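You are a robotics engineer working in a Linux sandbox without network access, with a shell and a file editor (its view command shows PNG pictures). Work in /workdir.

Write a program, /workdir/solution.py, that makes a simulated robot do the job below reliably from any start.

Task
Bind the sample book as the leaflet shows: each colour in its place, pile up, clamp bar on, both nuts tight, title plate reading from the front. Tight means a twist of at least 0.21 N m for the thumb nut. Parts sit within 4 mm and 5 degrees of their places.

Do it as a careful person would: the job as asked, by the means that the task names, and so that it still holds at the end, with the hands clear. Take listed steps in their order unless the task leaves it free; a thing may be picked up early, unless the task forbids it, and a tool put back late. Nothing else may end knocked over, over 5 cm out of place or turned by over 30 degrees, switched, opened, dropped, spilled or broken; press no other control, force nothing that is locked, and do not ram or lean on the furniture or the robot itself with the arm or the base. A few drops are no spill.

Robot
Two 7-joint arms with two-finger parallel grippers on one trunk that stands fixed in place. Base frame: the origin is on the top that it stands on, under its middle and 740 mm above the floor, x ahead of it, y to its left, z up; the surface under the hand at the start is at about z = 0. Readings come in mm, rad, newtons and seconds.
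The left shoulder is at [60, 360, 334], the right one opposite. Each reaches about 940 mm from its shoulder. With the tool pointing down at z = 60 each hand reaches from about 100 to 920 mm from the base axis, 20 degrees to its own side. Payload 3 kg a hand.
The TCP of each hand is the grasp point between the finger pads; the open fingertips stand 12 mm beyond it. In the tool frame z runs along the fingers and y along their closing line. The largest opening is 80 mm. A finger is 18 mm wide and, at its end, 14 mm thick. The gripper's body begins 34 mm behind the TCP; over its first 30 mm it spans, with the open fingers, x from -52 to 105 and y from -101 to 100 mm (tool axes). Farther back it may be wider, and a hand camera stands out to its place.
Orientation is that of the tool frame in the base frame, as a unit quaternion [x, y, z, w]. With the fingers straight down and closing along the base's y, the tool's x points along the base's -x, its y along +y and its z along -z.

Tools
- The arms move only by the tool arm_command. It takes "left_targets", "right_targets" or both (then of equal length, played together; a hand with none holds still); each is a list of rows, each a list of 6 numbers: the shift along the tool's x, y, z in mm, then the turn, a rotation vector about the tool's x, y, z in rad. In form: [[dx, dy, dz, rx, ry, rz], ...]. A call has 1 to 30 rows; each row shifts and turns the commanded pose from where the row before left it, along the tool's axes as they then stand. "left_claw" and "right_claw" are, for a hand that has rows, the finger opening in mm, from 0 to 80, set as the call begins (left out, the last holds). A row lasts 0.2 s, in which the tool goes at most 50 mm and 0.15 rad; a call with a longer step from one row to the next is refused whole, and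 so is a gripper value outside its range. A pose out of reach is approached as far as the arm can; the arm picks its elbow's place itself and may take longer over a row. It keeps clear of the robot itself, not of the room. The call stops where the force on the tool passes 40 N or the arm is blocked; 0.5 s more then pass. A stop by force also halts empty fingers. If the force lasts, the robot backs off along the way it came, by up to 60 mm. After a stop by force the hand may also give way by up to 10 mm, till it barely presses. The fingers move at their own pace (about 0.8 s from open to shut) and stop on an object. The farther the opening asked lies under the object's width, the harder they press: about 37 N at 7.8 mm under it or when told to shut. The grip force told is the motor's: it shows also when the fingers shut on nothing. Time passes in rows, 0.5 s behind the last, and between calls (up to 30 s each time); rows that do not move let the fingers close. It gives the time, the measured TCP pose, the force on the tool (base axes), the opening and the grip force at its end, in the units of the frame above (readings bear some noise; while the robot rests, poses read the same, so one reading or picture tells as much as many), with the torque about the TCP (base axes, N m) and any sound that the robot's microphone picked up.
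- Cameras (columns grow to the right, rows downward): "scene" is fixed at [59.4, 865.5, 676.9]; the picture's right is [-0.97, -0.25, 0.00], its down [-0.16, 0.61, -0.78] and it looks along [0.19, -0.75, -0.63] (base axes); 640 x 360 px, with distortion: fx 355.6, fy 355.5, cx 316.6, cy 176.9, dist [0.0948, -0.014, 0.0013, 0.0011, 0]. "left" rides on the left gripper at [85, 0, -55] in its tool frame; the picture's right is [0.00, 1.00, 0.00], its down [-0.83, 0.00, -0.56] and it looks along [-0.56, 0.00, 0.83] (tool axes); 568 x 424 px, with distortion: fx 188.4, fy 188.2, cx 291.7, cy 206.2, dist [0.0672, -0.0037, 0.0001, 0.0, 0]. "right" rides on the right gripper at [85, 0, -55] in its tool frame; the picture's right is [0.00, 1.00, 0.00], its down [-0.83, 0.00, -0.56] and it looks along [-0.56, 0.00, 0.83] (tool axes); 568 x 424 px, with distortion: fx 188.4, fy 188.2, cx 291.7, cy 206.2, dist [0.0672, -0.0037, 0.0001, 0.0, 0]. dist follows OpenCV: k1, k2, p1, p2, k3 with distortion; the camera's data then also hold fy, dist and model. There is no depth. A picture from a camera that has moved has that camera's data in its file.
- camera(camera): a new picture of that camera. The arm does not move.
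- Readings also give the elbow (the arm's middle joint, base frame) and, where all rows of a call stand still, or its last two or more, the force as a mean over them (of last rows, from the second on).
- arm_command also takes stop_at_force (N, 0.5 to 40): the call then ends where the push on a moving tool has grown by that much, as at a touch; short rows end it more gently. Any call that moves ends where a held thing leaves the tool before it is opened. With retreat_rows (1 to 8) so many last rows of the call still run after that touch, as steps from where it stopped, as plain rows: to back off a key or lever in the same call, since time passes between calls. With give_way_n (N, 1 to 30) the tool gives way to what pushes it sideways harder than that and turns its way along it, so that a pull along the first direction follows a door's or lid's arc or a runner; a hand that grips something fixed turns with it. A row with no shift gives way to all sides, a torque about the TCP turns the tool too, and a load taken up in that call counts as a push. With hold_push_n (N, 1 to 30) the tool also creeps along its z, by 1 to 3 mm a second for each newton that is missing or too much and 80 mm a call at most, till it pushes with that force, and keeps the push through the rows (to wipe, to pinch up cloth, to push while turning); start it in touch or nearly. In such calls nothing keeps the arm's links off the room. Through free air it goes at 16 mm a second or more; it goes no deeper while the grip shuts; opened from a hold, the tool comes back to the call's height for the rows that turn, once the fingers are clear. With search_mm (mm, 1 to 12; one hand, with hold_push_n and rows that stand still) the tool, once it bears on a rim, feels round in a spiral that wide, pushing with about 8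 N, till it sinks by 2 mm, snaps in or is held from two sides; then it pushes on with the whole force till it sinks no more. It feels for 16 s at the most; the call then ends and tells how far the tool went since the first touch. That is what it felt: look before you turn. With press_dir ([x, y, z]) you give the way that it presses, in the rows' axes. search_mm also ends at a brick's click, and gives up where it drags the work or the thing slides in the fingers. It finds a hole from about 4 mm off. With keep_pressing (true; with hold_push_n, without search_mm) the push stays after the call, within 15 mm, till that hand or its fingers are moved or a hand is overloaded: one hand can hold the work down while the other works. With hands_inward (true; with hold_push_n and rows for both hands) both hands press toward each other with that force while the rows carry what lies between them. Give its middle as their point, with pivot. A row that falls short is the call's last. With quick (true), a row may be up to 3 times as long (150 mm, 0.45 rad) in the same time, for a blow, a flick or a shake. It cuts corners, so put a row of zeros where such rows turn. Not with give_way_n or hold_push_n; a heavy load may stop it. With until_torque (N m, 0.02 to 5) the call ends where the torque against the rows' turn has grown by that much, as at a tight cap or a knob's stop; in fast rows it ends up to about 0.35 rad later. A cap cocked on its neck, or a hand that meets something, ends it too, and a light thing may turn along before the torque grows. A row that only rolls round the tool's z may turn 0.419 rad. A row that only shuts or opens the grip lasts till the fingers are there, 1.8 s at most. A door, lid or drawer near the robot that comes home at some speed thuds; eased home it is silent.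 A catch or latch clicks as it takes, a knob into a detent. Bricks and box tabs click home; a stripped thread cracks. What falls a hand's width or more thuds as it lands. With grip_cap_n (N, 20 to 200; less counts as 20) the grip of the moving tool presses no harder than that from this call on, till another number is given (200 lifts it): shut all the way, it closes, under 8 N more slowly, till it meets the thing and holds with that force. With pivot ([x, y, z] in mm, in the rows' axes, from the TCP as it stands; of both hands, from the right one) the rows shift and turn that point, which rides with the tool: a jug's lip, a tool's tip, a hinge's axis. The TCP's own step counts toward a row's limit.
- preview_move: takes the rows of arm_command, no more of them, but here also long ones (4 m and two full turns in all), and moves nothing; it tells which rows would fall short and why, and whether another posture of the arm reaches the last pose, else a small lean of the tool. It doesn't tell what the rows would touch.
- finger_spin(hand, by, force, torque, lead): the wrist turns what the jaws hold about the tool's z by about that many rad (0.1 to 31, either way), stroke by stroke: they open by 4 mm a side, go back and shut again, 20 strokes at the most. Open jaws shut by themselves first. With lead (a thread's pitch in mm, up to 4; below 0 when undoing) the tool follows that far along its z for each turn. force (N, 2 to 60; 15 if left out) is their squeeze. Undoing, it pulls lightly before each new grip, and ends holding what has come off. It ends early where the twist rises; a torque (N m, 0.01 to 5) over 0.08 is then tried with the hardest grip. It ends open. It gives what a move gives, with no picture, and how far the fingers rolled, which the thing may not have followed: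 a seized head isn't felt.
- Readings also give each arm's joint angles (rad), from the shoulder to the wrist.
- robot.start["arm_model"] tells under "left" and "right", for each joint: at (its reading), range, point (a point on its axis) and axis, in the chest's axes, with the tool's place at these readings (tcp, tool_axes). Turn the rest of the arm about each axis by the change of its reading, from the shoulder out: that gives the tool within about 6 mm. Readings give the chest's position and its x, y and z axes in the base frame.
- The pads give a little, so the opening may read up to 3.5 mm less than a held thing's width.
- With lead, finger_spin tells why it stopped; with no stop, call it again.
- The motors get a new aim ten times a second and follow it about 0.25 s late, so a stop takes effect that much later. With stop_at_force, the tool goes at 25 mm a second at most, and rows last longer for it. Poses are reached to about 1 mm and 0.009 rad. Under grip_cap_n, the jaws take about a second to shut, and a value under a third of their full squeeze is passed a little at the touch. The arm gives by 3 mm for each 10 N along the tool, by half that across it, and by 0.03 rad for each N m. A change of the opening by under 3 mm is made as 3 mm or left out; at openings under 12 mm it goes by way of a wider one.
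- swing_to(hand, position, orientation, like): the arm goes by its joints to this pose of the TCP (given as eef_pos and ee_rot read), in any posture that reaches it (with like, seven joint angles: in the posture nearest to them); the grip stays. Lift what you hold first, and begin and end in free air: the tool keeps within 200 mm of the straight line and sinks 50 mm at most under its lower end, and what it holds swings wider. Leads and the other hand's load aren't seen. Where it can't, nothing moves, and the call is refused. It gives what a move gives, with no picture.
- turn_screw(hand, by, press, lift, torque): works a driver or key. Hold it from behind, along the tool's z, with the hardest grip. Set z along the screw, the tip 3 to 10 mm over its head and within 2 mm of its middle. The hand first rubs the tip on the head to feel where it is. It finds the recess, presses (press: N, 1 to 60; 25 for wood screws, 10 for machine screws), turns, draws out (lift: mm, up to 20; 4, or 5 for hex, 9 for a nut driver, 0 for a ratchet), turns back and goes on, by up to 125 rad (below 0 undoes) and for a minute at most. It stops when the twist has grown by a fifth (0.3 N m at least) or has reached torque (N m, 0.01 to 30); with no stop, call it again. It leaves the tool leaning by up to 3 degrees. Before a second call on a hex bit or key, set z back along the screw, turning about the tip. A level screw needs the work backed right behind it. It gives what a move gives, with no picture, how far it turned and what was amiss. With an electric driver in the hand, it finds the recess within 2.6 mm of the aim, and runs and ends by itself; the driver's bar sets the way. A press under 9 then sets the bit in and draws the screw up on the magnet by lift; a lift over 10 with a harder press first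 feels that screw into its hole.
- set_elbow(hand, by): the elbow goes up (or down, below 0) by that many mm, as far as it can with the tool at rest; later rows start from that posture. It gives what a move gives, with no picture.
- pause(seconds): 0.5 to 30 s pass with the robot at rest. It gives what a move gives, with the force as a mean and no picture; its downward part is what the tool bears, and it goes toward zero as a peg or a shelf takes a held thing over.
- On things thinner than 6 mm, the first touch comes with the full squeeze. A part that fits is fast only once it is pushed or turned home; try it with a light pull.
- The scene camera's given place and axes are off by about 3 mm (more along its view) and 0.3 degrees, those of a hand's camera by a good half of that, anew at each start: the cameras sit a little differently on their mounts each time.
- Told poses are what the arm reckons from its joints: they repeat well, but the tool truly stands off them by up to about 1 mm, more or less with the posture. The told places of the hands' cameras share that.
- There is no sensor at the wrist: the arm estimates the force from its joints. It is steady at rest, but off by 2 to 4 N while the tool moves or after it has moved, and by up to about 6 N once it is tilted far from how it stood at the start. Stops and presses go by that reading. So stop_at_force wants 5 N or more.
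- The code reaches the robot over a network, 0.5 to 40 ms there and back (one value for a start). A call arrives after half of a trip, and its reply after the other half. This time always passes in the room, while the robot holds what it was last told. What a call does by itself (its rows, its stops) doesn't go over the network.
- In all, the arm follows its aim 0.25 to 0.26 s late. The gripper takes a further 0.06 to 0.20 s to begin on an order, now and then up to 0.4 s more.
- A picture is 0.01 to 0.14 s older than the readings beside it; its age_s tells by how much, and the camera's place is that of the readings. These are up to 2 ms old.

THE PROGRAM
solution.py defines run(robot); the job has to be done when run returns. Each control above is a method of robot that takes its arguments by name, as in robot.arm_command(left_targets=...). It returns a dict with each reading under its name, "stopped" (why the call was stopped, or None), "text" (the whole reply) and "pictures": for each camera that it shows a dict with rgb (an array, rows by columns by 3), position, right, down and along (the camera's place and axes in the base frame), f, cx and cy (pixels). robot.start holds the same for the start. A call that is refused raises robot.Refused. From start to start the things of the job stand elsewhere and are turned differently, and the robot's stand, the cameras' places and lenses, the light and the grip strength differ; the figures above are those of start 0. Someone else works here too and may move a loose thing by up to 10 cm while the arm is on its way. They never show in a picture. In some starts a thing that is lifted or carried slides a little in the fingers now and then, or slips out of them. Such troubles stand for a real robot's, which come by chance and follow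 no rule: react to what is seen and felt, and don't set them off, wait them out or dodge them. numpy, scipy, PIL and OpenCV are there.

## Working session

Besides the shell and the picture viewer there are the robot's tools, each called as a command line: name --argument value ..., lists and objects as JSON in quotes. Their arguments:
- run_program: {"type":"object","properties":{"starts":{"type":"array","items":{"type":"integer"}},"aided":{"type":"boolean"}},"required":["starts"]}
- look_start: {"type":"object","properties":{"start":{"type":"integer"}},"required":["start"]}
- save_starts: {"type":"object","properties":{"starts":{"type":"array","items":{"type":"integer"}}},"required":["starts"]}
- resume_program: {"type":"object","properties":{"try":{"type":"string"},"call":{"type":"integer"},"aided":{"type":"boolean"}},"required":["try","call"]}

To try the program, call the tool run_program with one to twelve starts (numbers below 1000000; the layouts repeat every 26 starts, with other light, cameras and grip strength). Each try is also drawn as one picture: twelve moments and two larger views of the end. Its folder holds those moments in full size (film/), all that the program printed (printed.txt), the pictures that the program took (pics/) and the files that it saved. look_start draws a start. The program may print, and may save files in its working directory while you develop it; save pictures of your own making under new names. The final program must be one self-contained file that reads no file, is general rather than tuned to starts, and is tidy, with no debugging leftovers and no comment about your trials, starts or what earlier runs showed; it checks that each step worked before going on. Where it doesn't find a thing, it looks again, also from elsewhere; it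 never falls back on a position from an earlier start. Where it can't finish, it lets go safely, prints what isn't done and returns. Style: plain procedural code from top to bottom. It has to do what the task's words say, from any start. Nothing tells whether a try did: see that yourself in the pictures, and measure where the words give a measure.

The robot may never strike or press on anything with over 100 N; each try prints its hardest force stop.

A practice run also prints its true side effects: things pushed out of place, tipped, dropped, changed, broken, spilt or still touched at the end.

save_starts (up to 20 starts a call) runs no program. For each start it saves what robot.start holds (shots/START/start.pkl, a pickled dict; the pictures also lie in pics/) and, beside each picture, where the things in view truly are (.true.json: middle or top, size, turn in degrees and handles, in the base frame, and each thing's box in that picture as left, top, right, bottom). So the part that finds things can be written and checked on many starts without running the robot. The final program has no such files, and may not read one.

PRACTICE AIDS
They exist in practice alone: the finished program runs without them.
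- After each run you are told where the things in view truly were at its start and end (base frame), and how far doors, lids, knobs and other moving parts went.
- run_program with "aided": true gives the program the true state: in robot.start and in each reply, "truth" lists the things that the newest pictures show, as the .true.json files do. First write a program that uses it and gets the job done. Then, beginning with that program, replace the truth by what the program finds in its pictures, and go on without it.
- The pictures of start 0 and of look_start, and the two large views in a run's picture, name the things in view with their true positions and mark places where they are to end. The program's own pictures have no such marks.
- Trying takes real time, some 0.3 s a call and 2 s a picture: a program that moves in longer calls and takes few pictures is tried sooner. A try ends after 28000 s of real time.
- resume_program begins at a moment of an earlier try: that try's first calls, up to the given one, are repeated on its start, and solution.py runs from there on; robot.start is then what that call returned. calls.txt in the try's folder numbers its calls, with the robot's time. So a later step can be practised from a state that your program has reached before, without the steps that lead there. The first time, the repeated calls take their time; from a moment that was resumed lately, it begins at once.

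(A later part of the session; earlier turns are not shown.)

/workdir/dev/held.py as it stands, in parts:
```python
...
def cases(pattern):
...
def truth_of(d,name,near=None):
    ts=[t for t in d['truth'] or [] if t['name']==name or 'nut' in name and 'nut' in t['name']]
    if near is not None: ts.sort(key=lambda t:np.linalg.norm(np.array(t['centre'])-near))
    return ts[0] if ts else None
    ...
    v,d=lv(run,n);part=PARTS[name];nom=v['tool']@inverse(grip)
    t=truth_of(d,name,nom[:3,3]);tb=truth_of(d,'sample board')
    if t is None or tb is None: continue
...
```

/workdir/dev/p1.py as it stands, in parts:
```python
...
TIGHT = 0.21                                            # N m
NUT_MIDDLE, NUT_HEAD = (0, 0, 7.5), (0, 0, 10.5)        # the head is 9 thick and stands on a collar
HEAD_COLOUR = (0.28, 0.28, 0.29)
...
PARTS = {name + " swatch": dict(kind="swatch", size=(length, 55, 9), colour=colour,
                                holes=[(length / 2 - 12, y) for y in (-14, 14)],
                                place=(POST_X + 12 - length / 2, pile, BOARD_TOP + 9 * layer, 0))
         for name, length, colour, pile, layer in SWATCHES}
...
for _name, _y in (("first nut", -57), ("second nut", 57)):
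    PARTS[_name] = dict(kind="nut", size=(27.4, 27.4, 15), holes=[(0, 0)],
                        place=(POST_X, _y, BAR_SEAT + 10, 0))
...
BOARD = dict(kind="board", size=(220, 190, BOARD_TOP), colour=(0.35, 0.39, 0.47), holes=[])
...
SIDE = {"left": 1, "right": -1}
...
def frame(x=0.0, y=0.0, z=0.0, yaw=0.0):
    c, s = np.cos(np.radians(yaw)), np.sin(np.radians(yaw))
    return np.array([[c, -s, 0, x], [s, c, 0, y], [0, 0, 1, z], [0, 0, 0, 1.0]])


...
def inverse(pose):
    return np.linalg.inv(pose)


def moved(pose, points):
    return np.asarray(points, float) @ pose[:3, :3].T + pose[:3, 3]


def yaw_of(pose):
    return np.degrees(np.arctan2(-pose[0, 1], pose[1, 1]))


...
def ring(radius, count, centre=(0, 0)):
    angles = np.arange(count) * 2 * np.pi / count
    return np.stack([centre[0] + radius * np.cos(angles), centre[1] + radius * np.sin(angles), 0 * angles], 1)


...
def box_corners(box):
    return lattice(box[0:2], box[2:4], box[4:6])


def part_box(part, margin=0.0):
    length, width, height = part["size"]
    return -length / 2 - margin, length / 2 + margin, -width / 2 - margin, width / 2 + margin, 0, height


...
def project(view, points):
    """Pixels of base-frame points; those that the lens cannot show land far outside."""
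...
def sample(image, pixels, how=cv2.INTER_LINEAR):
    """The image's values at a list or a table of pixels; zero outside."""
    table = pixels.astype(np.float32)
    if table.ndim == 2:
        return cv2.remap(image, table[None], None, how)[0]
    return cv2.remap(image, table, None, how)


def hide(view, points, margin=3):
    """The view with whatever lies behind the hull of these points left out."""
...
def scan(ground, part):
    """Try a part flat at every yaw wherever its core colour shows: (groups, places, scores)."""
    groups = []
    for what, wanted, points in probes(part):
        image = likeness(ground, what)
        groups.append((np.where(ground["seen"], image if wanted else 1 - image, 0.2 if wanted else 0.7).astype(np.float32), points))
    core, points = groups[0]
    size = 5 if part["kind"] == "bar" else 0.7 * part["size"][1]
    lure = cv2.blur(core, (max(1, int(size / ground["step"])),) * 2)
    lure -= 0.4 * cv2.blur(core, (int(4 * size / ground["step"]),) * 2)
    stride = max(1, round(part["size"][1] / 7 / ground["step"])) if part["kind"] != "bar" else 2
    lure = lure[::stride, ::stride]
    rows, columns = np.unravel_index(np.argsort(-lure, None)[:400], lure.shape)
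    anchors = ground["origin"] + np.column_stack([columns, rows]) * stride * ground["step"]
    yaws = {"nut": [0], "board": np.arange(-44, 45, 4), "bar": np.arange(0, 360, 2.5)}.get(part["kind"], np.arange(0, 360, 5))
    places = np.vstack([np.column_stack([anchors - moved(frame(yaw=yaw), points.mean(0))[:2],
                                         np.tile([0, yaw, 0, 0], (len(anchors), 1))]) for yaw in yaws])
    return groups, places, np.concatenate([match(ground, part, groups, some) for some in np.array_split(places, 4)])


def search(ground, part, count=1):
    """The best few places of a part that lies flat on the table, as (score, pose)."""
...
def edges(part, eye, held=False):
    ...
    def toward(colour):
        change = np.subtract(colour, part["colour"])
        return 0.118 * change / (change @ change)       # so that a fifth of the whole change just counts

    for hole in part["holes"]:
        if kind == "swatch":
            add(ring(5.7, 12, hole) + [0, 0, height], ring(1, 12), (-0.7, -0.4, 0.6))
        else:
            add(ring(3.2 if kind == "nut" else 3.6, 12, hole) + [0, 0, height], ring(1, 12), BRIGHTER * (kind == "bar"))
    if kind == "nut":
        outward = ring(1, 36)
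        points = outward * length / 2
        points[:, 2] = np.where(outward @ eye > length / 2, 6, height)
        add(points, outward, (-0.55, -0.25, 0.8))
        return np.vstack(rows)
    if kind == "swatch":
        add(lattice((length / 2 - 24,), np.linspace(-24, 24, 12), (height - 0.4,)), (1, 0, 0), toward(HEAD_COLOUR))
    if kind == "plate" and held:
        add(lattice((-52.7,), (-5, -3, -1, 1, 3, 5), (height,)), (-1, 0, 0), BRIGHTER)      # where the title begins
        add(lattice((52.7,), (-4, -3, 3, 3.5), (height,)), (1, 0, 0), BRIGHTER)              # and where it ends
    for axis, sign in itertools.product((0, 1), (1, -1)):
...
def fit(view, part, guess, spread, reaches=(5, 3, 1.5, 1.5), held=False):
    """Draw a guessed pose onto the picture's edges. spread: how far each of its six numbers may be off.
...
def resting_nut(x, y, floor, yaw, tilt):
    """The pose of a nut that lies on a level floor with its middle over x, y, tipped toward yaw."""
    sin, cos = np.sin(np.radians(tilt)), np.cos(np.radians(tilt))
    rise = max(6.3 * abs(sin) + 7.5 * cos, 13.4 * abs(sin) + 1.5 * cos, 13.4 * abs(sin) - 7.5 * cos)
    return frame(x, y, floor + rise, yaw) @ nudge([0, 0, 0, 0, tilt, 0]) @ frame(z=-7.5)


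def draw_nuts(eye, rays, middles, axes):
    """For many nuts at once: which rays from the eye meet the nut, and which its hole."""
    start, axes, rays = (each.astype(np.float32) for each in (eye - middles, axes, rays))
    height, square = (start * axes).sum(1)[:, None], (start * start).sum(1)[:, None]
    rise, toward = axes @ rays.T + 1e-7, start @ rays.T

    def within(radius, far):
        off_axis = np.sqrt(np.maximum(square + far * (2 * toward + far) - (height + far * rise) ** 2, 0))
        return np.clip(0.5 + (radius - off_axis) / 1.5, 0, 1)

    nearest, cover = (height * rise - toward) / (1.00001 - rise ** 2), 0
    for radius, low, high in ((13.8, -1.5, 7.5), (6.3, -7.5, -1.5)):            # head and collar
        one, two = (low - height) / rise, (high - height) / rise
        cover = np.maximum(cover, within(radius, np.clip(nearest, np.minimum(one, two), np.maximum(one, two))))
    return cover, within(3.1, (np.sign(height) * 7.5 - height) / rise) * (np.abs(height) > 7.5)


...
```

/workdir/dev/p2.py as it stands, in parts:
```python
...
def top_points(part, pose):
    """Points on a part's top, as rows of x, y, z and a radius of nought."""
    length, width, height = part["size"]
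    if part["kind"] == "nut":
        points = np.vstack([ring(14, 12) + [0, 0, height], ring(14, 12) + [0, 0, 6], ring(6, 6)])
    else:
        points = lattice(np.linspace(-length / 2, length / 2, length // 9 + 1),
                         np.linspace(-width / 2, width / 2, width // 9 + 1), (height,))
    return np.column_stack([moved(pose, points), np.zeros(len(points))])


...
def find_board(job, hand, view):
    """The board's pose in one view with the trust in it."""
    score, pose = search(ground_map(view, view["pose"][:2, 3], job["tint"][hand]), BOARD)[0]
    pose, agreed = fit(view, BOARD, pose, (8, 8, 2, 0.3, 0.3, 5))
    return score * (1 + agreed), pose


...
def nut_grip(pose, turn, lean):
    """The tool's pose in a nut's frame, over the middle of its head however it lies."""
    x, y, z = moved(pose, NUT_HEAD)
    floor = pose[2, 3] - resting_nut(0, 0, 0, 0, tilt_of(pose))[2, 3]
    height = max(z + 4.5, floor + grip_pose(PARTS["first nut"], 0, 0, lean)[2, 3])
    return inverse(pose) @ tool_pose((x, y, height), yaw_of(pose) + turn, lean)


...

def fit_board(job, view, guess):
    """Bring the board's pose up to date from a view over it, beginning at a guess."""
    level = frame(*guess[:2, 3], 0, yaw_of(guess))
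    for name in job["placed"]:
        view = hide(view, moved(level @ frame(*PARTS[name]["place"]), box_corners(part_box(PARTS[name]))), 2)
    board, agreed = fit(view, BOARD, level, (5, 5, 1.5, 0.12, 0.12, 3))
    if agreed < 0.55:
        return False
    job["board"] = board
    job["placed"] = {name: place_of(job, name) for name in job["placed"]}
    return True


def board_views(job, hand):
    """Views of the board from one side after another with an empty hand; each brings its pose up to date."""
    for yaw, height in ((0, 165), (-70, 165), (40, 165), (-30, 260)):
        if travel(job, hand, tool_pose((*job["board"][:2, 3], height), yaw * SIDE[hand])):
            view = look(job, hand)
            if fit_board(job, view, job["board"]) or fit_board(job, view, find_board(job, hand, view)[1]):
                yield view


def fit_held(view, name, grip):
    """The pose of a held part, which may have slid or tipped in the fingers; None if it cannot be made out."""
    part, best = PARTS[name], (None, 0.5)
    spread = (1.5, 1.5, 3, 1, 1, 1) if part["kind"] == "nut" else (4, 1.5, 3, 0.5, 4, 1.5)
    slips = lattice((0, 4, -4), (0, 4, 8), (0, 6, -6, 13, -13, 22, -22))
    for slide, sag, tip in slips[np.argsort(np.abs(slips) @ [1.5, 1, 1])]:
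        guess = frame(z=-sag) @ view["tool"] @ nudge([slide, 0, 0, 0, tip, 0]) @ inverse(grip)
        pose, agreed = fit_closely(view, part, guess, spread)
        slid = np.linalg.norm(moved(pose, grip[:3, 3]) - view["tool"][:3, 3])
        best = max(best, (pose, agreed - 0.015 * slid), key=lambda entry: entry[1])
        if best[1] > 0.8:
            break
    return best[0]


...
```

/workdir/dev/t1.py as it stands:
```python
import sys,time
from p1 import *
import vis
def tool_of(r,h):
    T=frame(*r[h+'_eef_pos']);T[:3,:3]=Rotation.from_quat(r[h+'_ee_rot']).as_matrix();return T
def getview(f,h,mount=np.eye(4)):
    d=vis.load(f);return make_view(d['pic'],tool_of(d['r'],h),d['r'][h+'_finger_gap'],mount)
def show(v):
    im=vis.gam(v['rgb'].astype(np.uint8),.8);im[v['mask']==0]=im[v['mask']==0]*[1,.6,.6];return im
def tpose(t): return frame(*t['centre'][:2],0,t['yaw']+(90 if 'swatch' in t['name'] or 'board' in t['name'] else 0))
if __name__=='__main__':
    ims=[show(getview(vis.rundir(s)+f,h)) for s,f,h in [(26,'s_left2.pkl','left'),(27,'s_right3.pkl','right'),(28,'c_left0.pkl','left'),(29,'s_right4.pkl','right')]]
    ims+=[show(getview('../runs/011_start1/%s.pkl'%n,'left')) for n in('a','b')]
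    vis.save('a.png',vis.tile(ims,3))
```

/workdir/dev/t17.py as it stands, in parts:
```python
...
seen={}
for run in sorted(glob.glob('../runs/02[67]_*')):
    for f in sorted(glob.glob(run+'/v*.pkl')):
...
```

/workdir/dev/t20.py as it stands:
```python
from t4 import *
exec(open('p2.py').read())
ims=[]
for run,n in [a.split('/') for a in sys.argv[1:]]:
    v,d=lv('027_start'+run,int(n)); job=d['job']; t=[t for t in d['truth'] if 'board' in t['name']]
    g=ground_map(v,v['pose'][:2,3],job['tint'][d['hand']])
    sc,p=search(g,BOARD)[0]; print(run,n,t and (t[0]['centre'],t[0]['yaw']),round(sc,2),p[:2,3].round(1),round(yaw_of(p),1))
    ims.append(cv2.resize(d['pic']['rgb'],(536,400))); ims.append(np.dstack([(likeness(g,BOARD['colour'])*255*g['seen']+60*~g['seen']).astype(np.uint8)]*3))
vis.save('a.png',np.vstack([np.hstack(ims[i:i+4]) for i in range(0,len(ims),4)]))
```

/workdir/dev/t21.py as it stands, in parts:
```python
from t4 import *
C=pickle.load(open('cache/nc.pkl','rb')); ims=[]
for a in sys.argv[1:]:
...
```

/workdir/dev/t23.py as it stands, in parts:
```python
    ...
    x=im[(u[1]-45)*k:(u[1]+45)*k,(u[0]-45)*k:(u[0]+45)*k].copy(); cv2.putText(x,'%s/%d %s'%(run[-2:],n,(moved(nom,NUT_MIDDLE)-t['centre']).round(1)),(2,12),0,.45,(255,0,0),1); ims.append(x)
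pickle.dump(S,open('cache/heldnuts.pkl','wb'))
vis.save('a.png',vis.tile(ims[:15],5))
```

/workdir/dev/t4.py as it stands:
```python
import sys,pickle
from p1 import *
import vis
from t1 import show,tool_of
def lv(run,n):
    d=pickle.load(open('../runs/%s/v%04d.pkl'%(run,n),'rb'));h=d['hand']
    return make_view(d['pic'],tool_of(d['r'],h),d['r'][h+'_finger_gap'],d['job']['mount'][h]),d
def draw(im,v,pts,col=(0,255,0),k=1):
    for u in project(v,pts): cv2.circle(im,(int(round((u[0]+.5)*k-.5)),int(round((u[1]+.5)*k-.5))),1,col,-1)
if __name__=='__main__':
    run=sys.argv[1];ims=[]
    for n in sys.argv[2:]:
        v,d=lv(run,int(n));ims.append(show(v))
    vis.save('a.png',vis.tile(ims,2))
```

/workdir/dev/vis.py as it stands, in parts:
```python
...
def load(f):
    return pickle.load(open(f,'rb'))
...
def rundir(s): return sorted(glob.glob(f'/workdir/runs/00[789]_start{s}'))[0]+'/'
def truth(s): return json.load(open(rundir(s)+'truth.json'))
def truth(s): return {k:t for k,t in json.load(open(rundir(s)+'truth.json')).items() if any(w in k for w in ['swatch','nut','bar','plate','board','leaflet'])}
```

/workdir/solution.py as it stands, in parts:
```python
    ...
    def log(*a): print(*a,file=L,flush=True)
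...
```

View /workdir/dev/a.png

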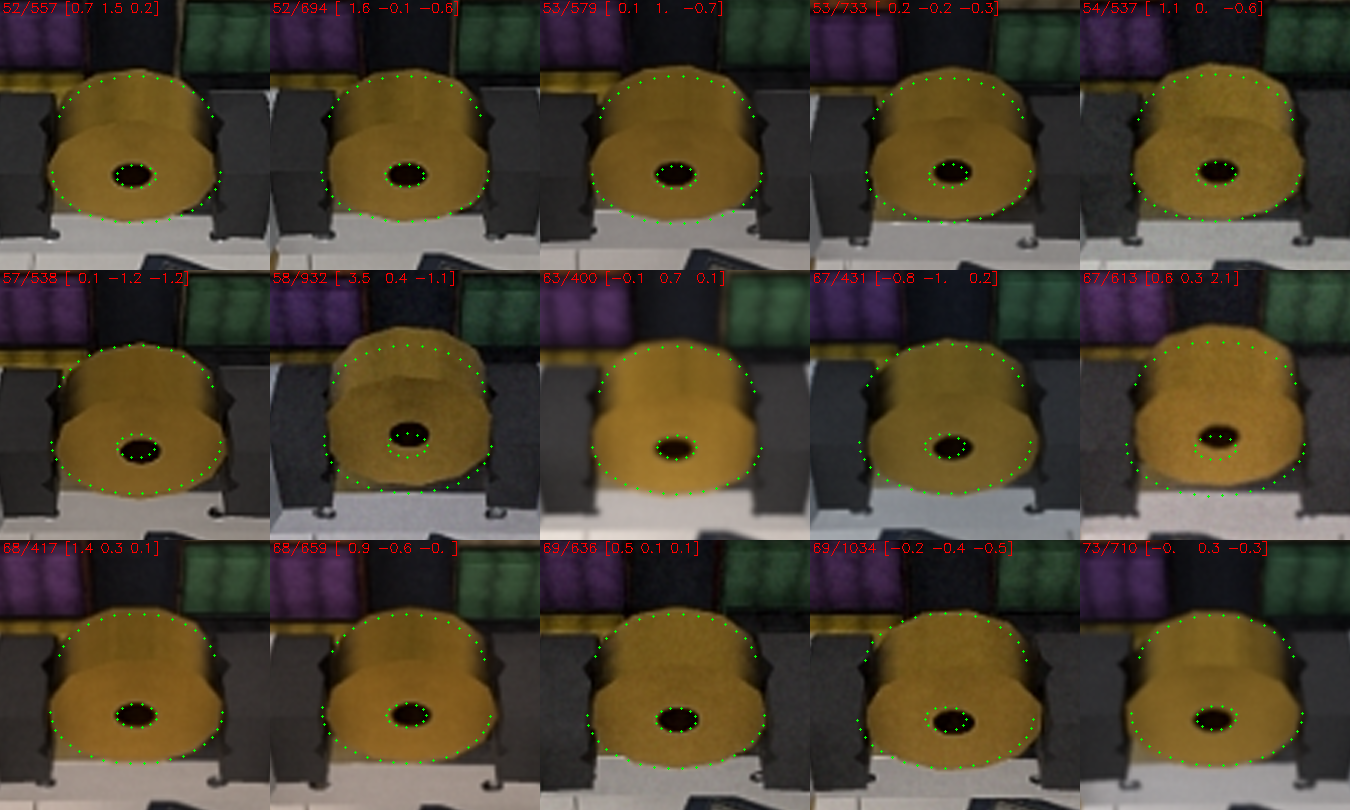

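```bash
cd /workdir/dev; export OMP_NUM_THREADS=1; cat > t24.py <<'EOF'
from held import *
import inspect
S=pickle.load(open('cache/heldnuts.pkl','rb')); src=inspect.getsource(p1.edges)
B=[]
for run,n,name,grip,v,t,d in S:
    job=dict(d['job']); nom=v['tool']@inverse(grip); fit_board(job,hide(v,moved(nom,box_corners(part_box(PARTS[name]))),4),job['board'])
    B.append(job['board'][:2,3]-truth_of(d,'sample board')['centre'][:2])
for zb in (4.5,5):
 for r in (13.5,13.8):
  for rh in (2.9,):
   for spread in ((1.5,1.5,3,1,1,1),(0.7,1.5,1.5,.5,.5,1),(0.5,1.5,0.5,.5,.5,1),(1,1.5,0.5,.5,.5,1)):
    exec(src.replace('length / 2, 6, height','length / 2, %s, height'%zb).replace('outward * length / 2','outward * %s'%r).replace('3.2 if',"%s if"%rh),vars(p1)); E=[];A=[]
    for (run,n,name,grip,v,t,d),b in zip(S,B):
        nom=v['tool']@inverse(grip); p,a=p1.fit(v,PARTS[name],nom,spread,(7,3,1.5,1.5),True)
        e=moved(p,NUT_MIDDLE)-t['centre']; e[:2]-=b; E.append(e);A.append(a)
    E=np.array(E); print(zb,r,rh,spread[:3],'mean',E.mean(0).round(2),'sd',E.std(0).round(2),'max',abs(E).max(0).round(1),'agree',np.percentile(A,[0,50]).round(2))
E=np.array([moved(s[4]['tool']@inverse(s[3]),NUT_MIDDLE)-s[5]['centre']-[*b,0] for s,b in zip(S,B)]);print('nominal',E.mean(0).round(2),E.std(0).round(2),len(E))
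EOF
python3 t24.py
cat > t22.py <<'EOF'
from t4 import *
import p1,inspect
C=pickle.load(open('cache/nc.pkl','rb')); rng=np.random.default_rng(1); S=[]
for run,n,c,tilt,dist in C:
    if c[2]>20: continue
    v,d=lv(run,n)
    if sample(v['mask'],project(v,c[None]),cv2.INTER_NEAREST)[0]==0: continue
    th=np.degrees(np.arccos((v['pose'][2,3]-c[2])/np.linalg.norm(v['pose'][:3,3]-c)))
    S.append((run[-2:]+'/%d'%n,v,d['job']['tint'][d['hand']],frame(*(c[:2]+rng.normal(size=2)*3),0 if c[2]<16 else 10),tilt,th,c))
src=inspect.getsource(p1.fit_nut); dn=inspect.getsource(p1.draw_nuts)
for zb,rc,R,rh in (('-1.5','6.3','13.8','3.1'),('-2.5','7','13.8','3.1'),('-2.5','7','13.8','2.7'),('-2.5','7','14.2','2.7'),('-2.5','7','13.4','2.7')):
    g=dict(vars(p1)); exec(dn.replace('13.8',R).replace('-1.5',zb).replace('6.3',rc).replace('3.1',rh),g); exec(src,g); M=[]
    for name,v,tint,near,tilt,th,c in S:
        F=g['fit_nut'](v,tint,near); i=[0,38,90,180].index(tilt); sc=[f[0] for f in F]
        M.append((sc[i]-max(sc[:i]+sc[i+1:]),sc[i],th,tilt,name))
    w=sorted(m for m in M if m[2]>15)[:5]
    print(zb,rc,R,rh,'score min %.2f mean %.3f'%(min(m[1] for m in M),np.mean([m[1] for m in M])),'steep min %.2f'%min(m[0] for m in M if m[2]<=15),' '.join('%s:%d@%d %.2f'%(m[4],m[3],m[2],m[0]) for m in w))
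EOF
python3 t22.py
```

```text
4.5 13.5 2.9 (1.5, 1.5, 3) mean [ 0.01  0.08 -0.02] sd [0.49 0.34 0.48] max [0.7 0.7 1. ] agree [0.7  0.93]
4.5 13.5 2.9 (0.7, 1.5, 1.5) mean [ 0.14  0.05 -0.11] sd [0.55 0.33 0.61] max [1.5 0.6 2. ] agree [0.62 0.89]
4.5 13.5 2.9 (0.5, 1.5, 0.5) mean [ 0.24  0.06 -0.16] sd [0.62 0.33 0.62] max [1.9 0.6 2. ] agree [0.48 0.88]
4.5 13.5 2.9 (1, 1.5, 0.5) mean [ 0.11  0.08 -0.08] sd [0.53 0.33 0.54] max [1.1 0.6 1.3] agree [0.7  0.89]
4.5 13.8 2.9 (1.5, 1.5, 3) mean [ 0.77  0.07 -0.53] sd [0.48 0.33 0.48] max [1.4 0.6 1.5] agree [0.67 0.92]
4.5 13.8 2.9 (0.7, 1.5, 1.5) mean [ 0.78  0.04 -0.55] sd [0.5  0.33 0.6 ] max [1.8 0.6 2.2] agree [0.65 0.89]
4.5 13.8 2.9 (0.5, 1.5, 0.5) mean [ 0.58  0.04 -0.4 ] sd [0.56 0.33 0.61] max [1.7 0.7 2. ] agree [0.67 0.86]
4.5 13.8 2.9 (1, 1.5, 0.5) mean [ 0.56  0.04 -0.4 ] sd [0.55 0.31 0.54] max [1.2 0.5 1.4] agree [0.67 0.88]
5 13.5 2.9 (1.5, 1.5, 3) mean [-0.97  0.11  0.51] sd [0.45 0.34 0.48] max [1.6 0.7 1.3] agree [0.7  0.93]
5 13.5 2.9 (0.7, 1.5, 1.5) mean [-0.48  0.07  0.2 ] sd [0.88 0.34 0.71] max [2.5 0.6 2.3] agree [0.48 0.89]
5 13.5 2.9 (0.5, 1.5, 0.5) mean [-0.16  0.06 -0.  ] sd [0.78 0.33 0.65] max [2.2 0.6 2. ] agree [0.48 0.87]
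5 13.5 2.9 (1, 1.5, 0.5) mean [-0.44  0.1   0.15] sd [0.58 0.35 0.57] max [1.6 0.8 1.5] agree [0.67 0.88]
5 13.8 2.9 (1.5, 1.5, 3) mean [-0.07  0.08 -0.1 ] sd [0.47 0.34 0.51] max [0.8 0.7 1. ] agree [0.56 0.93]
5 13.8 2.9 (0.7, 1.5, 1.5) mean [ 0.14  0.06 -0.24] sd [0.61 0.34 0.62] max [1.9 0.6 2.2] agree [0.56 0.92]
5 13.8 2.9 (0.5, 1.5, 0.5) mean [ 0.16  0.04 -0.24] sd [0.65 0.34 0.63] max [2.  0.6 2.1] agree [0.5  0.92]
5 13.8 2.9 (1, 1.5, 0.5) mean [ 0.02  0.08 -0.16] sd [0.52 0.34 0.55] max [1.1 0.6 1.3] agree [0.56 0.92]
nominal [ 0.44 -0.28 -0.15] [0.84 0.62 0.7 ] 17
-1.5 6.3 13.8 3.1 score min 0.77 mean 0.927 steep min 0.01 73/685:0@17 0.00 74/483:0@52 0.02 75/1077:0@18 0.02 57/683:180@32 0.04 58/526:0@23 0.08
-2.5 7 13.8 3.1 score min 0.76 mean 0.924 steep min 0.01 73/685:0@17 -0.00 75/1077:0@18 0.01 74/483:0@52 0.03 57/683:180@32 0.04 63/370:0@24 0.07
-2.5 7 13.8 2.7 score min 0.77 mean 0.923 steep min 0.01 73/685:0@17 -0.01 75/1077:0@18 0.00 74/483:0@52 0.03 57/683:180@32 0.04 63/370:0@24 0.07
-2.5 7 14.2 2.7 score min 0.75 mean 0.896 steep min -0.02 73/685:0@17 -0.03 75/1077:0@18 -0.02 74/483:0@52 0.03 63/370:0@24 0.03 58/526:0@23 0.04
-2.5 7 13.4 2.7 score min 0.79 mean 0.932 steep min -0.01 73/685:0@17 0.02 74/483:0@52 0.02 57/683:180@32 0.02 75/1077:0@18 0.04 58/558:180@32 0.05
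```

```bash
cd /workdir/dev; export OMP_NUM_THREADS=1; python3 - <<'EOF'
def rep(a,b):
    global s
    assert s.count(a)==1,(s.count(a),a)
    s=s.replace(a,b)
s=open('p1.py').read()
rep('size=(27.4, 27.4, 15)','size=(27, 27, 15)')
rep('length / 2, 6, height)','length / 2, 4.5, height)')
rep('ring(3.2 if','ring(2.9 if')
rep('((13.8, -1.5, 7.5), (6.3, -7.5, -1.5))','((13.6, -2.5, 7.5), (7, -7.5, -2.5))')
rep('rise = max(6.3 * abs(sin) + 7.5 * cos, 13.4 * abs(sin) + 1.5 * cos, 13.4 * abs(sin) - 7.5 * cos)','rise = max(7 * abs(sin) + 7.5 * cos, 13.4 * abs(sin) + 2.5 * cos, 13.4 * abs(sin) - 7.5 * cos)')
rep('(0, 0, 10.5)        # the head is 9 thick','(0, 0, 10)          # the head is 10 thick')
open('p1.py','w').write(s)
s=open('p2.py').read()
rep('ring(14, 12) + [0, 0, 6], ring(6, 6)]','ring(14, 12) + [0, 0, 5], ring(7, 6)]')
rep('height = max(z + 4.5,','height = max(z + 5,')
rep('''    part, best = PARTS[name], (None, 0.5)
    spread = (1.5, 1.5, 3, 1, 1, 1) if part["kind"] == "nut" else (4, 1.5, 3, 0.5, 4, 1.5)
''','''    part, best = PARTS[name], (None, 0.5)
    spread, enough = ((1.5, 1.5, 3, 1, 1, 1), 0.6) if part["kind"] == "nut" else ((4, 1.5, 3, 0.5, 4, 1.5), 0.8)
''')
rep('if best[1] > 0.8:','if best[1] > enough:')
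open('p2.py','w').write(s)
EOF
python3 held.py '02[67]_*' nut | cut -c1-22,46-200 | head -32; cat t3.py; python3 t20.py 69/1501 69/1523 69/1482; grep -B3 "board False" ../runs/027_start{69,75}/log.txt | grep pic | awk '{print $1,$3,$4,$7,$9}' | cut -c9- | head -40
```

```text
52 557 first  g   0   ] fit [ 0.9  0.8 -0.1] board [ 1.4  0.5 -0.2] rel [-0.5  0.3] tilt 0.2 
52 694 second g  -1   0.6] fit [ 1.6  0.3 -0.6] board [ 1.  -0.3  0.1] rel [0.6 0.7] tilt 0.1 
53 579 first  g   1   0.7] fit [-0.8  0.7 -0.8] board [-1.   0.5 -0.1] rel [0.3 0.2] tilt 0.4 
53 733 second g   0  -0.3] fit [-0.6  0.6 -0.4] board [-1.2  1.1  0. ] rel [ 0.6 -0.5] tilt 1.0 
54 537 first  g   0   0.6] fit [-0.2  0.5 -0.3] board [0.5 0.6 0.4] rel [-0.7 -0.2] tilt 0.6 
027_start57 521 first 
57 538 first  g  -1   1.2] fit [ 0.3 -0.6 -0.3] board [ 0.3 -1.1 -0.2] rel [-0.   0.5] tilt 0.3 
027_start57 680 second
57 693 second g  -1  -0.4] fit [-1.9 -0.3 -3. ] board [-0.2 -0.3 -0.1] rel [-1.7 -0. ] tilt 0.1 
58 569 first  g   0  -0.2] fit [ 0.5  0.  -5. ] board [ 0.7 -0.3 -0.2] rel [-0.2  0.4] tilt 0.2 
58 932 first  g   0   1.1] fit [ 0.6  0.5 -1. ] board [0.6 0.5 0.1] rel [0.  0.1] tilt 1.0 
027_start58 1195 secon
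58 1210 second g  -0  -0.3] fit [-5.6 -0.8 -0.4] board [ 0.2 -0.2  0.2] rel [-5.9 -0.6] tilt 5.7 
63 400 first  g   0   0.1] fit [-0.5  0.3  0.7] board [-0.8  0.5  0.4] rel [ 0.3 -0.2] tilt 0.2 
67 431 first  g   0   0.2] fit [-0.7  0.2  0.4] board [-0.6 -0.1  0.2] rel [-0.1  0.3] tilt 0.3 
67 613 second g   0   ] fit [-0.1  0.8  0.8] board [0.2 0.8 0.2] rel [-0.4  0. ] tilt 0.2 
68 417 first  g   1   ] fit [1.2 0.  0.1] board [ 0.9  0.2 -0.1] rel [ 0.3 -0.2] tilt 0.1 
68 659 second g  -1   0. ] fit [0.7 0.2 0.1] board [0.2 0.2 0.1] rel [ 0.4 -0. ] tilt 0.2 
69 636 first  g  -0   ] fit [0.6 0.4 0.1] board [-0.   0.7  0. ] rel [ 0.6 -0.2] tilt 0.3 
69 1034 second g   0  -0.5] fit [ 0.4  0.9 -0.3] board [-0.3  0.6  0. ] rel [0.7 0.3] tilt 0.6 
027_start73 485 first 
73 505 first  g  -1  -0.7] fit [-0.6 -1.1  0.4] board [ 0.4 -0.9  0. ] rel [-1.  -0.3] tilt 12.9 
73 710 second g   0   0.3] fit [-0.2 -0.4  0.3] board [0.3 0.  0.2] rel [-0.5 -0.4] tilt 0.4 
74 483 first  g  -0   0. ] fit [-1.2 -0.7  0.3] board [-0.4 -0.9 -0. ] rel [-0.7  0.2] tilt 0.4 
027_start74 652 second
027_start74 753 second
027_start74 776 second
027_start74 796 second
75 606 first  g  -0   0.1] fit [-0.6  1.6  0.4] board [0.1 1.  0.1] rel [-0.6  0.6] tilt 0.3 
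75 904 first  g   1   ] fit [ 0.9  1.7 -0.3] board [  12.1 -100.     0.1] rel [-11.2 101.7] tilt 7.1 NOBOARD
75 950 first  g  -0   0. ] fit [ 0.9  1.1 -0.5] board [-73.9  21.    0.1] rel [ 74.9 -19.9] tilt 6.5 NOBOARD
75 972 first  g   1  1] fit [ 0.7  1.1 -0.7] board [41.1 99.   0.1] rel [-40.4 -97.9] tilt 7.4 NOBOARD
from t1 import *
import pickle
exec(open('p2.py').read())
NAME={'first nut':'thumb nutTrue','second nut':'thumb nutFalse'}
def one(s):
    D=vis.rundir(s);T=vis.truth(s);t0=time.time();out=[]
    M,tint,B,F=pickle.load(open(f'cache/{s}.pkl','rb'))
    V=[(h,getview(D+f's_{h}{i}.pkl',h,M[h])) for i in range(5) for h in SIDE]
    job=dict(board=B,table=B[:2,3],leaflet=frame(T['leaflet']['centre'][0]-94,T['leaflet']['centre'][1]),tint=tint,loose={},placed={})
    F=[f for h,v in V for f in spot(job,h,v,list(PARTS))];record(job,F);rows=[]
    def err(k,P):
        ts=list(NAME.values()) if 'nut' in k else [k]
        e=[np.linalg.norm((tpose(T[t])-P)[:2,3]) for t in ts];t=ts[int(np.argmin(e))]
        a=0 if 'nut' in k else abs(wrap(yaw_of(P)-yaw_of(tpose(T[t]))))
        return min(e),a if 'swatch' in k else min(a,180-a),t
    for tr,k,P in F: rows.append((s,k,tr,*err(k,P)))
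    bad=['%s:%s'%(k,'missing' if k not in job['loose'] else np.round(err(k,job['loose'][k])[:2])) for k in PARTS if k not in job['loose'] or max(err(k,job['loose'][k])[:2])>5]
    if len({err(k,job['loose'][k])[2] for k in NAME if k in job['loose']})<2: bad.append('one nut')
    return rows,'%d %s %.0fs'%(s,' '.join(bad),time.time()-t0)
if __name__=='__main__':
    import multiprocessing as mp
    R=mp.Pool(2).map(one,range(26,52));print(*[r[1] for r in R],sep='; ');rows=[x for r in R for x in r[0]]
    for k in PARTS:
        g={}
        for r in rows:
            if r[1]==k and max(r[3:5])<10: g[r[0],r[5]]=max(g.get((r[0],r[5]),0),r[2])
        f=sorted([r for r in rows if r[1]==k and max(r[3:5])>=10],key=lambda r:-r[2])
        print('%-14s med %.2f worst'%(k,np.median(list(g.values()))),np.round(sorted(g.values())[:3],2),'false',len(f),['%d:%.2f e%d a%d'%(r[0],*r[2:5]) for r in f[:3]])
69 1501 ([360.0, 114.0, 39.0], -98.0) 0.67 [355.3 108.6] -7.3
69 1523 ([360.0, 114.0, 39.0], -98.0) 0.73 [361.5 118.6] -7.2
69 1482 ([360.0, 114.0, 39.0], -98.0) 0.63 [356.4 109.4] -7.3
027_start69/log.txt- 230 left 114.3 t29.7]
027_start69/log.txt- 1523 left 115.3 t0.1]
027_start69/log.txt- 1542 left 115.7 t0.1]
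027_start69/log.txt- 1580 left 115.2 t-0.3]
027_start69/log.txt- 1599 left 115.9 t-0.3]
027_start69/log.txt- 1618 left 113.6 t-0.2]
027_start69/log.txt- 1637 left 115.8 t0.3]
027_start69/log.txt- 1656 left 115.0 t-0.2]
027_start69/log.txt- 1675 left 115.5 t0.0]
027_start69/log.txt- 1694 left 115.3 t-0.2]
027_start69/log.txt- 1713 left 114.3 t-0.2]
027_start69/log.txt- 1732 left 116.3 t-0.2]
027_start69/log.txt- 1753 left 115.3 t0.4]
027_start69/log.txt- 1773 left 115.2 t-0.2]
027_start69/log.txt- 1795 left 116.0 t-0.2]
027_start69/log.txt- 1814 left 114.4 t-0.2]
027_start69/log.txt- 1833 left 114.3 t-0.3]
027_start69/log.txt- 1855 left 114.5 t-0.1]
027_start69/log.txt- 1874 left 112.7 t-0.1]
027_start69/log.txt- 1893 left 115.3 t0.0]
027_start69/log.txt- 1915 left 115.6 t-0.1]
027_start69/log.txt- 1934 left 116.3 t0.3]
027_start69/log.txt- 1953 left 114.7 t0.1]
027_start69/log.txt- 1973 left 115.9 t0.2]
027_start69/log.txt- 1995 left 115.4 t-0.2]
027_start69/log.txt- 2017 left 115.7 t-0.0]
027_start75/log.txt- 873 right 165.4 t-0.3]
027_start75/log.txt- 876 right 165.1 t-0.3]
027_start75/log.txt- 879 right 164.8 t-0.1]
027_start75/log.txt- 972 right 113.3 t-0.6]
027_start75/log.txt- 994 right 112.4 t-0.5]
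027_start75/log.txt- 1071 left 164.8 t-0.3]Traceback (most recent call last):
  File "/workdir/dev/t20.py", line 9, in <module>
    vis.save('a.png',np.vstack([np.hstack(ims[i:i+4]) for i in range(0,len(ims),4)]))
                     ~~~~~~~~~^^^^^^^^^^^^^^^^^^^^^^^^^^^^^^^^^^^^^^^^^^^^^^^^^^^^^^
    return _nx.concatenate(arrs, 0, dtype=dtype, casting=casting)
           ~~~~~~~~~~~~~~~^^^^^^^^^^^^^^^^^^^^^^^^^^^^^^^^^^^^^^^
ValueError: all the input array dimensions except for the concatenation axis must match exactly, but along dimension 1, the array at index 0 has size 1872 and the array at index 1 has size 936
```

```bash
cd /workdir/dev; export OMP_NUM_THREADS=1; cat > t25.py <<'EOF'
from held import *
from t1 import getview,tpose
import multiprocessing as mp
def one(a):
    run,n=a; v,d=lv(run,n); t=truth_of(d,'sample board'); rng=np.random.default_rng(n)
    if t is None: return
    T=frame(*t['centre'][:2],0,t['yaw']+90)
    def err(j): e=inverse(T)@j['board']; return round(max(np.linalg.norm(e[:2,3]),abs(yaw_of(e))),1)
    job=dict(d['job']); ok=fit_board(job,v,find_board(job,d['hand'],v)[1]); r=err(job) if ok else None; fp=[]
    for k in range(3):
        job=dict(d['job']); g=T@frame(*rng.normal(size=2)*(6,12,25)[k],0,rng.normal()*4)
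        if fit_board(job,v,g) and err(job)>2.5: fp.append(err(job))
    return run[-2:],n,len(d['job']['placed']),r,fp
def lay(s):
    D=vis.rundir(s);T=vis.truth(s);M,tint,B,F=pickle.load(open(f'cache/{s}.pkl','rb'))
    R=[find_board(dict(tint=tint),h,getview(D+f's_{h}{i}.pkl',h,np.eye(4))) for i in range(5) for h in SIDE]
    E=[np.linalg.norm(p[:2,3]-T['sample board']['centre'][:2]) for _,p in R]; i=np.argmax([r[0] for r in R])
    return round(R[i][0],2),round(E[i]),round(max([r[0] for r,e in zip(R,E) if e>15],default=0),2)
A=[]
for run in sorted(glob.glob('../runs/027_*')):
    L=[int(m.group(1)) for m in re.finditer(r'pic (\d+) \w+ \[\S+ \S+ 16[45]\.\d',open(run+'/log.txt').read())]
    A+=[(run.split('/')[-1],n) for n in (L if run[-2:] in('75',) else L[::3])]
with mp.Pool(2) as P:
    R=[r for r in P.map(one,A) if r]; print(len(R),[r for r in R if r[3] is None or r[3]>2.5 or r[4]])
    print([tuple(map(float,x)) for x in P.map(lay,range(26,52))])
EOF
time python3 t25.py
```

```text
64 [('57', 91, 0, np.float64(0.5), [np.float64(6.3), np.float64(6.4)]), ('57', 657, 11, np.float64(1.1), [np.float64(7.8)]), ('58', 316, 6, np.float64(6.3), []), ('58', 401, 9, np.float64(6.7), []), ('58', 586, 11, np.float64(1.0), [np.float64(10.0)]), ('61', 196, 3, None, []), ('61', 336, 6, np.float64(10.4), []), ('61', 508, 9, None, []), ('63', 160, 3, np.float64(0.9), [np.float64(8.7), np.float64(40.1)]), ('63', 255, 6, None, []), ('63', 341, 9, np.float64(0.9), [np.float64(8.0)]), ('67', 86, 0, np.float64(0.7), [np.float64(9.6)]), ('67', 196, 4, None, []), ('67', 398, 10, np.float64(0.6), [np.float64(9.7)]), ('68', 90, 0, np.float64(0.7), [np.float64(10.9)]), ('69', 94, 0, np.float64(0.4), [np.float64(10.4)]), ('73', 86, 0, np.float64(0.9), [np.float64(10.7)]), ('73', 190, 3, None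, []), ('73', 875, 12, np.float64(1.0), [np.float64(11.0), np.float64(11.0)]), ('75', 356, 2, None, []), ('75', 384, 3, None, []), ('75', 407, 4, None, []), ('75', 441, 5, None, []), ('75', 873, 11, np.float64(0.9), [np.float64(9.6)]), ('75', 876, 11, np.float64(1.3), [np.float64(7.9)]), ('75', 1074, 11, np.float64(0.8), [np.float64(7.0), np.float64(14.3)]), ('77', 94, 0, np.float64(0.6), [np.float64(10.1)]), ('77', 227, 3, np.float64(0.5), [np.float64(10.4)]), ('77', 422, 7, np.float64(0.6), [np.float64(10.8)]), ('80', 578, 9, np.float64(1.2), [np.float64(5.1)])]
[(1.74, 2.0, 0.53), (1.81, 1.0, 0.68), (1.83, 4.0, 0.68), (1.83, 3.0, 0.5), (1.83, 2.0, 0.49), (1.76, 2.0, 0.59), (1.78, 2.0, 0.68), (1.78, 1.0, 0.56), (1.79, 5.0, 0.69), (1.81, 3.0, 0.67), (1.75, 6.0, 0.51), (1.78, 2.0, 0.54), (1.78, 2.0, 0.57), (1.81, 1.0, 0.73), (1.81, 1.0, 0.7), (1.78, 0.0, 0.68), (1.79, 1.0, 0.78), (1.76, 2.0, 0.92), (1.78, 2.0, 0.65), (1.85, 2.0, 0.84), (1.84, 3.0, 0.51), (1.8, 2.0, 0.71), (1.77, 3.0, 0.58), (1.82, 2.0, 0.72), (1.75, 3.0, 0.7), (1.8, 4.0, 0.61)]
real	0m30.611s
user	0m54.594s
sys	0m3.002s
```

```bash
cd /workdir/dev; export OMP_NUM_THREADS=1; python3 - <<'EOF'
def rep(a,b):
    global s
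    assert s.count(a)==1,(s.count(a),a)
    s=s.replace(a,b)
s=open('p1.py').read()
rep('''    stride = max(1, round(part["size"][1] / 7 / ground["step"])) if part["kind"] != "bar" else 2
''','''    stride = max(1, round(min(part["size"][1] / 7, 11) / ground["step"])) if part["kind"] != "bar" else 2
''')
open('p1.py','w').write(s)
s=open('p2.py').read()
rep('fit(view, BOARD, level, (5, 5, 1.5, 0.12, 0.12, 3))','fit(view, BOARD, level, (8, 8, 1.5, 0.12, 0.12, 3), (13, 6, 3, 1.5, 1.5))')
open('p2.py','w').write(s)
EOF
sed -i 's/return round(max(np.linalg.norm(e\[:2,3\]),abs(yaw_of(e))),1)/return round(float(max(np.linalg.norm(e[:2,3]),abs(yaw_of(e)))),1)/' t25.py; python3 t25.py; python3 held.py '02[67]_*' > /tmp/h.txt; grep -c . /tmp/h.txt; grep NOBOARD /tmp/h.txt | grep -v "^75\|^69.*title" | cut -c1-200; tail -12 /tmp/h.txt; python3 - <<'EOF'
import re,numpy as np
for l in open('/tmp/h.txt'):
    m=re.search(r'board \[([^\]]*)\]',l)
    if m and 'NOBOARD' not in l and np.abs(np.array(m.group(1).split(),float)).max()>2: print(l[:200],end='')
EOF
```

```text
64 [('57', 166, 3, 0.3, [6.1]), ('57', 282, 6, 0.2, [3.2]), ('57', 415, 8, 1.1, [10.0]), ('57', 657, 11, 1.1, [7.6, 9.9]), ('58', 85, 0, 0.6, [10.8]), ('58', 180, 3, 0.5, [10.7]), ('58', 316, 6, 0.2, [7.4]), ('61', 85, 0, 0.7, [10.5]), ('61', 336, 6, 10.4, []), ('63', 88, 0, 0.5, [9.8]), ('63', 160, 3, 0.9, [40.0]), ('63', 341, 9, 0.9, [2.7, 37.9]), ('67', 86, 0, 0.7, [9.6, 9.6]), ('67', 299, 7, 1.0, [9.4]), ('67', 398, 10, 0.6, [9.7]), ('68', 90, 0, 0.7, [10.9]), ('68', 377, 9, 0.8, [11.2]), ('69', 94, 0, 0.4, [10.4]), ('69', 1019, 11, 0.7, [9.9]), ('73', 86, 0, 0.9, [10.7]), ('73', 438, 9, 1.1, [6.5]), ('73', 875, 12, 1.0, [11.0, 11.0]), ('74', 85, 0, 0.6, [10.0]), ('75', 126, 1, 0.8, [34.0]), ('75', 441, 5, 0.9, [9.9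, 9.9]), ('75', 509, 7, 1.3, [6.4]), ('75', 564, 9, 0.6, [7.7]), ('75', 873, 11, 0.8, [9.6]), ('75', 1071, 11, 1.7, [9.9]), ('75', 1074, 11, 90.1, []), ('77', 94, 0, 0.6, [10.1]), ('77', 227, 3, 0.5, [10.4]), ('77', 422, 7, 0.6, [10.8])]
[(1.74, 2.0, 0.46), (1.8, 1.0, 0.69), (1.84, 4.0, 0.67), (1.82, 3.0, 0.5), (1.83, 2.0, 0.52), (1.76, 2.0, 0.57), (1.77, 2.0, 0.75), (1.78, 1.0, 0.51), (1.78, 5.0, 0.7), (1.81, 3.0, 0.68), (1.75, 6.0, 0.47), (1.79, 2.0, 0.54), (1.77, 2.0, 0.59), (1.8, 2.0, 0.73), (1.81, 1.0, 0.71), (1.78, 0.0, 0.68), (1.8, 3.0, 0.78), (1.76, 2.0, 0.66), (1.78, 2.0, 0.66), (1.85, 2.0, 0.73), (1.85, 3.0, 0.52), (1.8, 2.0, 0.71), (1.76, 3.0, 0.58), (1.82, 2.0, 0.68), (1.75, 3.0, 0.71), (1.8, 4.0, 0.64)]
280
61 118 grey s g  34    0  -8 nom [-1.9  0.3  0.4] fit [-1.2  0.7  1. ] board [ 0.3  0.6 -0.1] rel [-1.5  0. ] tilt 0.1 NOBOARD
67 264 green  g   0  180  -8 nom [-1.5  0.   0.4] fit [-0.9  0.3  0.8] board [-0.8 -0.  -0. ] rel [-0.1  0.3] tilt 0.3 NOBOARD
68 244 purple g  -0 -180  30 nom [-0.8 -0.3 -0.5] fit [ 0.4 -0.1  0.6] board [ 0.9 -0.  -0.5] rel [-0.5 -0.1] tilt 0.4 NOBOARD
69 230 orange g  -0 -180  30 nom [-1.6  0.7  0.1] fit [-0.6  0.3  0.8] board [-0.   0.3 -0.2] rel [-0.6 -0. ] tilt 0.2 NOBOARD
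69 341 beige  g  47   -0  15 nom [ 1.  -0.7 -1.1] fit [ 0.8 -0.5 -2.6] board [-0.6  0.5 -0.1] rel [ 1.4 -1. ] tilt 2.7 NOBOARD
80 543 yellow g  -0    0  -0 nom [ 1.1 -1.  -0.6] fit [ 1.7 -0.4 -1. ] board [ 1.4 -0.3 -0. ] rel [ 0.2 -0.1] tilt 0.9 
80 568 black  g -13    0   0 nom [ 0.7  0.7 -0.1] fit [0.5 0.7 0.7] board [1.3 0.2 0.1] rel [-0.9  0.5] tilt 1.5 
027_start80 601 clamp bar NONE
[[-0.2  -0.09  0.12]
 [ 0.13  0.07  0.27]
 [ 0.42  0.06  0.13]
 [-0.29  0.01  0.14]
 [-0.62 -0.15 -0.02]] [[0.95 0.52 0.89]
 [0.84 0.55 0.54]
 [0.93 0.52 0.19]
 [1.09 0.42 0.51]
 [1.11 0.71 0.89]]
54 247 orange g  -1 -180   0 nom [-0.1 -0.6 -0.5] fit [-0.1 -0.1  0.2] board [ 2.1 -0.1  0.3] rel [-2.1  0. ] tilt 0.2 
54 423 green  g  -0  180   0 nom [ 0.7 -0.1 -0.3] fit [ 0.4 -0.5  0.4] board [ 2.2 -0.5  0.2] rel [-1.8  0. ] tilt 0.2 
67 183 orange g  -0  180   0 nom [-0.1  0.2  2.2] fit [-0.3 -0.4  0.2] board [2.1 0.1 0.3] rel [-2.3 -0.5] tilt 0.4 
73 265 beige  g   0 -180  -0 nom [-1.7 -0.8 -0.3] fit [-0.4 -0.6  0.3] board [ 2.6 -0.6  0.3] rel [-3.  0.] tilt 0.5 
75 471 purple g   0 -180  -0 nom [ 0.8 -0.2  0.4] fit [0.6 0.5 0.5] board [ 3.1  0.9 -0.2] rel [-2.5 -0.4] tilt 0.5 
75 523 yellow g  -0  180  -0 nom [-0.4 -0.7 -0.2] fit [-0.4 -0.5  0.3] board [2.3 0.3 0.1] rel [-2.7 -0.8] tilt 0.7 
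77 293 beige  g   0 -180   0 nom [ 0.5 -0.3 -0. ] fit [-0.  -0.8  0.3] board [ 2.2 -0.1  0.1] rel [-2.2 -0.7] tilt 0.1 
77 461 black  g  12 -180 -15 nom [ 0.2 -0.5  0.1] fit [-0.7 -1.   0.1] board [ 2.2 -0.1  0.1] rel [-2.9 -0.9] tilt 0.4 
80 454 purple g   0 -180  -0 nom [-2.  -0.3  0.4] fit [0.3 0.  0.9] board [ 3.  -0.1  0.2] rel [-2.8  0.2] tilt 0.4 
80 490 green  g   0  180   0 nom [ 0.2 -0.4 -0.4] fit [ 1.4 -0.5  0.2] board [ 3.8 -0.7 -0. ] rel [-2.4  0.2] tilt 0.6 
```

```bash
cd /workdir/dev; export OMP_NUM_THREADS=1; cat > t26.py <<'EOF'
from held import *
import inspect,os,multiprocessing as mp
def prep():
    A=[]
    for run in sorted(glob.glob('../runs/02[67]_*')):
        L=[int(m.group(1)) for m in re.finditer(r'pic (\d+) \w+ \[\S+ \S+ 16[45]\.\d',open(run+'/log.txt').read())]
        A+=[(run.split('/')[-1],n,None) for n in L[::3]]
    for run,n,name,grip in cases('02[67]_*'):
        v,d=lv(run,n); t=truth_of(d,name,v['tool'][:3,3])
        if t is None or t['centre'][2]<85 or run[-2:] in ('75','69') and n>880: continue
        pose=fit_held(v,name,grip)
        if pose is not None: A.append((run,n,moved(pose,box_corners(part_box(PARTS[name])))))
    return A
if not os.path.exists('cache/bv.pkl'): pickle.dump(prep(),open('cache/bv.pkl','wb'))
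A=pickle.load(open('cache/bv.pkl','rb'))
src=inspect.getsource(p1.edges); fb=open('p2.py').read(); fb=fb[fb.index('def fit_board'):fb.index('def board_views')]
VAR=eval(sys.argv[1])
def one(a):
    run,n,h=a; v,d=lv(run,n); t=truth_of(d,'sample board')
    if t is None: return
    if h is not None: v=hide(v,h,4)
    T=frame(*t['centre'][:2],0,t['yaw']+90); out=[]
    for k,reach,thr in VAR:
        rng=np.random.default_rng(n)
        exec(re.sub(r'"board": [\d.]+,','"board": %s,'%k,src),vars(p1)); exec(fb.replace('(13, 6, 3, 1.5, 1.5)',repr(reach)).replace('0.55',str(thr)),globals()); r=[]
        for sd in (0.7,4,10):
            job=dict(d['job']); ok=fit_board(job,v,T@frame(*rng.normal(size=2)*sd,0,rng.normal()*sd/4))
            r.append((ok,*(job['board']-T)[:2,3]))
        out.append(r)
    return h is not None,np.array(out,float),run[-2:]+'/%d'%n
with mp.Pool(2) as P: R=[r for r in P.map(one,A) if r]
for held in (False,True):
    X=np.array([r[1] for r in R if r[0]==held]); N=[r[2] for r in R if r[0]==held]; print('held',held,len(X))
    for i,v in enumerate(VAR):
        s=''
        for j in range(3):
            x=X[:,i,j]; ok=x[:,0]>0; e=np.hypot(x[:,1],x[:,2]); s+=' | none %d >2.2: %d >5: %d'%((~ok).sum(),(ok&(e>2.2)).sum(),(ok&(e>5)).sum())
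        x=X[:,i,0]; ok=x[:,0]>0
        print(v,'x %.2f+-%.2f'%(x[ok,1].mean(),x[ok,1].std()),s, [N[k] for k in np.flatnonzero(ok&(np.hypot(x[:,1],x[:,2])>2.2))][:5])
EOF
time python3 t26.py "[(k,r,.55) for k in (1,.3,.15) for r in ((5,3,1.5,1.5),(13,6,3,1.5,1.5))]"
```

```text
held False 68
(1, (5, 3, 1.5, 1.5), 0.55) x 0.07+-0.59  | none 1 >2.2: 0 >5: 0 | none 21 >2.2: 12 >5: 7 | none 44 >2.2: 11 >5: 11 []
(1, (13, 6, 3, 1.5, 1.5), 0.55) x 0.05+-0.60  | none 0 >2.2: 0 >5: 0 | none 1 >2.2: 3 >5: 2 | none 13 >2.2: 17 >5: 16 []
(0.3, (5, 3, 1.5, 1.5), 0.55) x 0.05+-0.60  | none 0 >2.2: 0 >5: 0 | none 2 >2.2: 2 >5: 0 | none 38 >2.2: 0 >5: 0 []
(0.3, (13, 6, 3, 1.5, 1.5), 0.55) x 0.05+-0.60  | none 0 >2.2: 0 >5: 0 | none 1 >2.2: 0 >5: 0 | none 16 >2.2: 7 >5: 7 []
(0.15, (5, 3, 1.5, 1.5), 0.55) x 0.05+-0.60  | none 0 >2.2: 0 >5: 0 | none 2 >2.2: 0 >5: 0 | none 36 >2.2: 0 >5: 0 []
(0.15, (13, 6, 3, 1.5, 1.5), 0.55) x 0.05+-0.60  | none 0 >2.2: 0 >5: 0 | none 1 >2.2: 0 >5: 0 | none 15 >2.2: 5 >5: 5 []
held True 196
(1, (5, 3, 1.5, 1.5), 0.55) x 0.21+-0.75  | none 4 >2.2: 2 >5: 0 | none 71 >2.2: 37 >5: 15 | none 169 >2.2: 13 >5: 9 ['74/308', '75/523']
(1, (13, 6, 3, 1.5, 1.5), 0.55) x 0.33+-0.90  | none 5 >2.2: 8 >5: 0 | none 7 >2.2: 19 >5: 13 | none 73 >2.2: 39 >5: 33 ['54/423', '73/265', '74/308', '75/471', '75/523']
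(0.3, (5, 3, 1.5, 1.5), 0.55) x 0.20+-0.75  | none 7 >2.2: 2 >5: 0 | none 78 >2.2: 4 >5: 1 | none 144 >2.2: 9 >5: 8 ['74/308', '75/523']
(0.3, (13, 6, 3, 1.5, 1.5), 0.55) x 0.33+-0.90  | none 5 >2.2: 7 >5: 0 | none 20 >2.2: 6 >5: 2 | none 70 >2.2: 21 >5: 17 ['73/265', '74/308', '75/471', '75/523', '77/461']
(0.15, (5, 3, 1.5, 1.5), 0.55) x 0.10+-0.64  | none 36 >2.2: 0 >5: 0 | none 96 >2.2: 1 >5: 1 | none 144 >2.2: 10 >5: 9 []
(0.15, (13, 6, 3, 1.5, 1.5), 0.55) x 0.10+-0.64  | none 36 >2.2: 0 >5: 0 | none 45 >2.2: 1 >5: 1 | none 86 >2.2: 10 >5: 10 []
real	6m23.474s
user	7m59.371s
sys	0m1.021s
```

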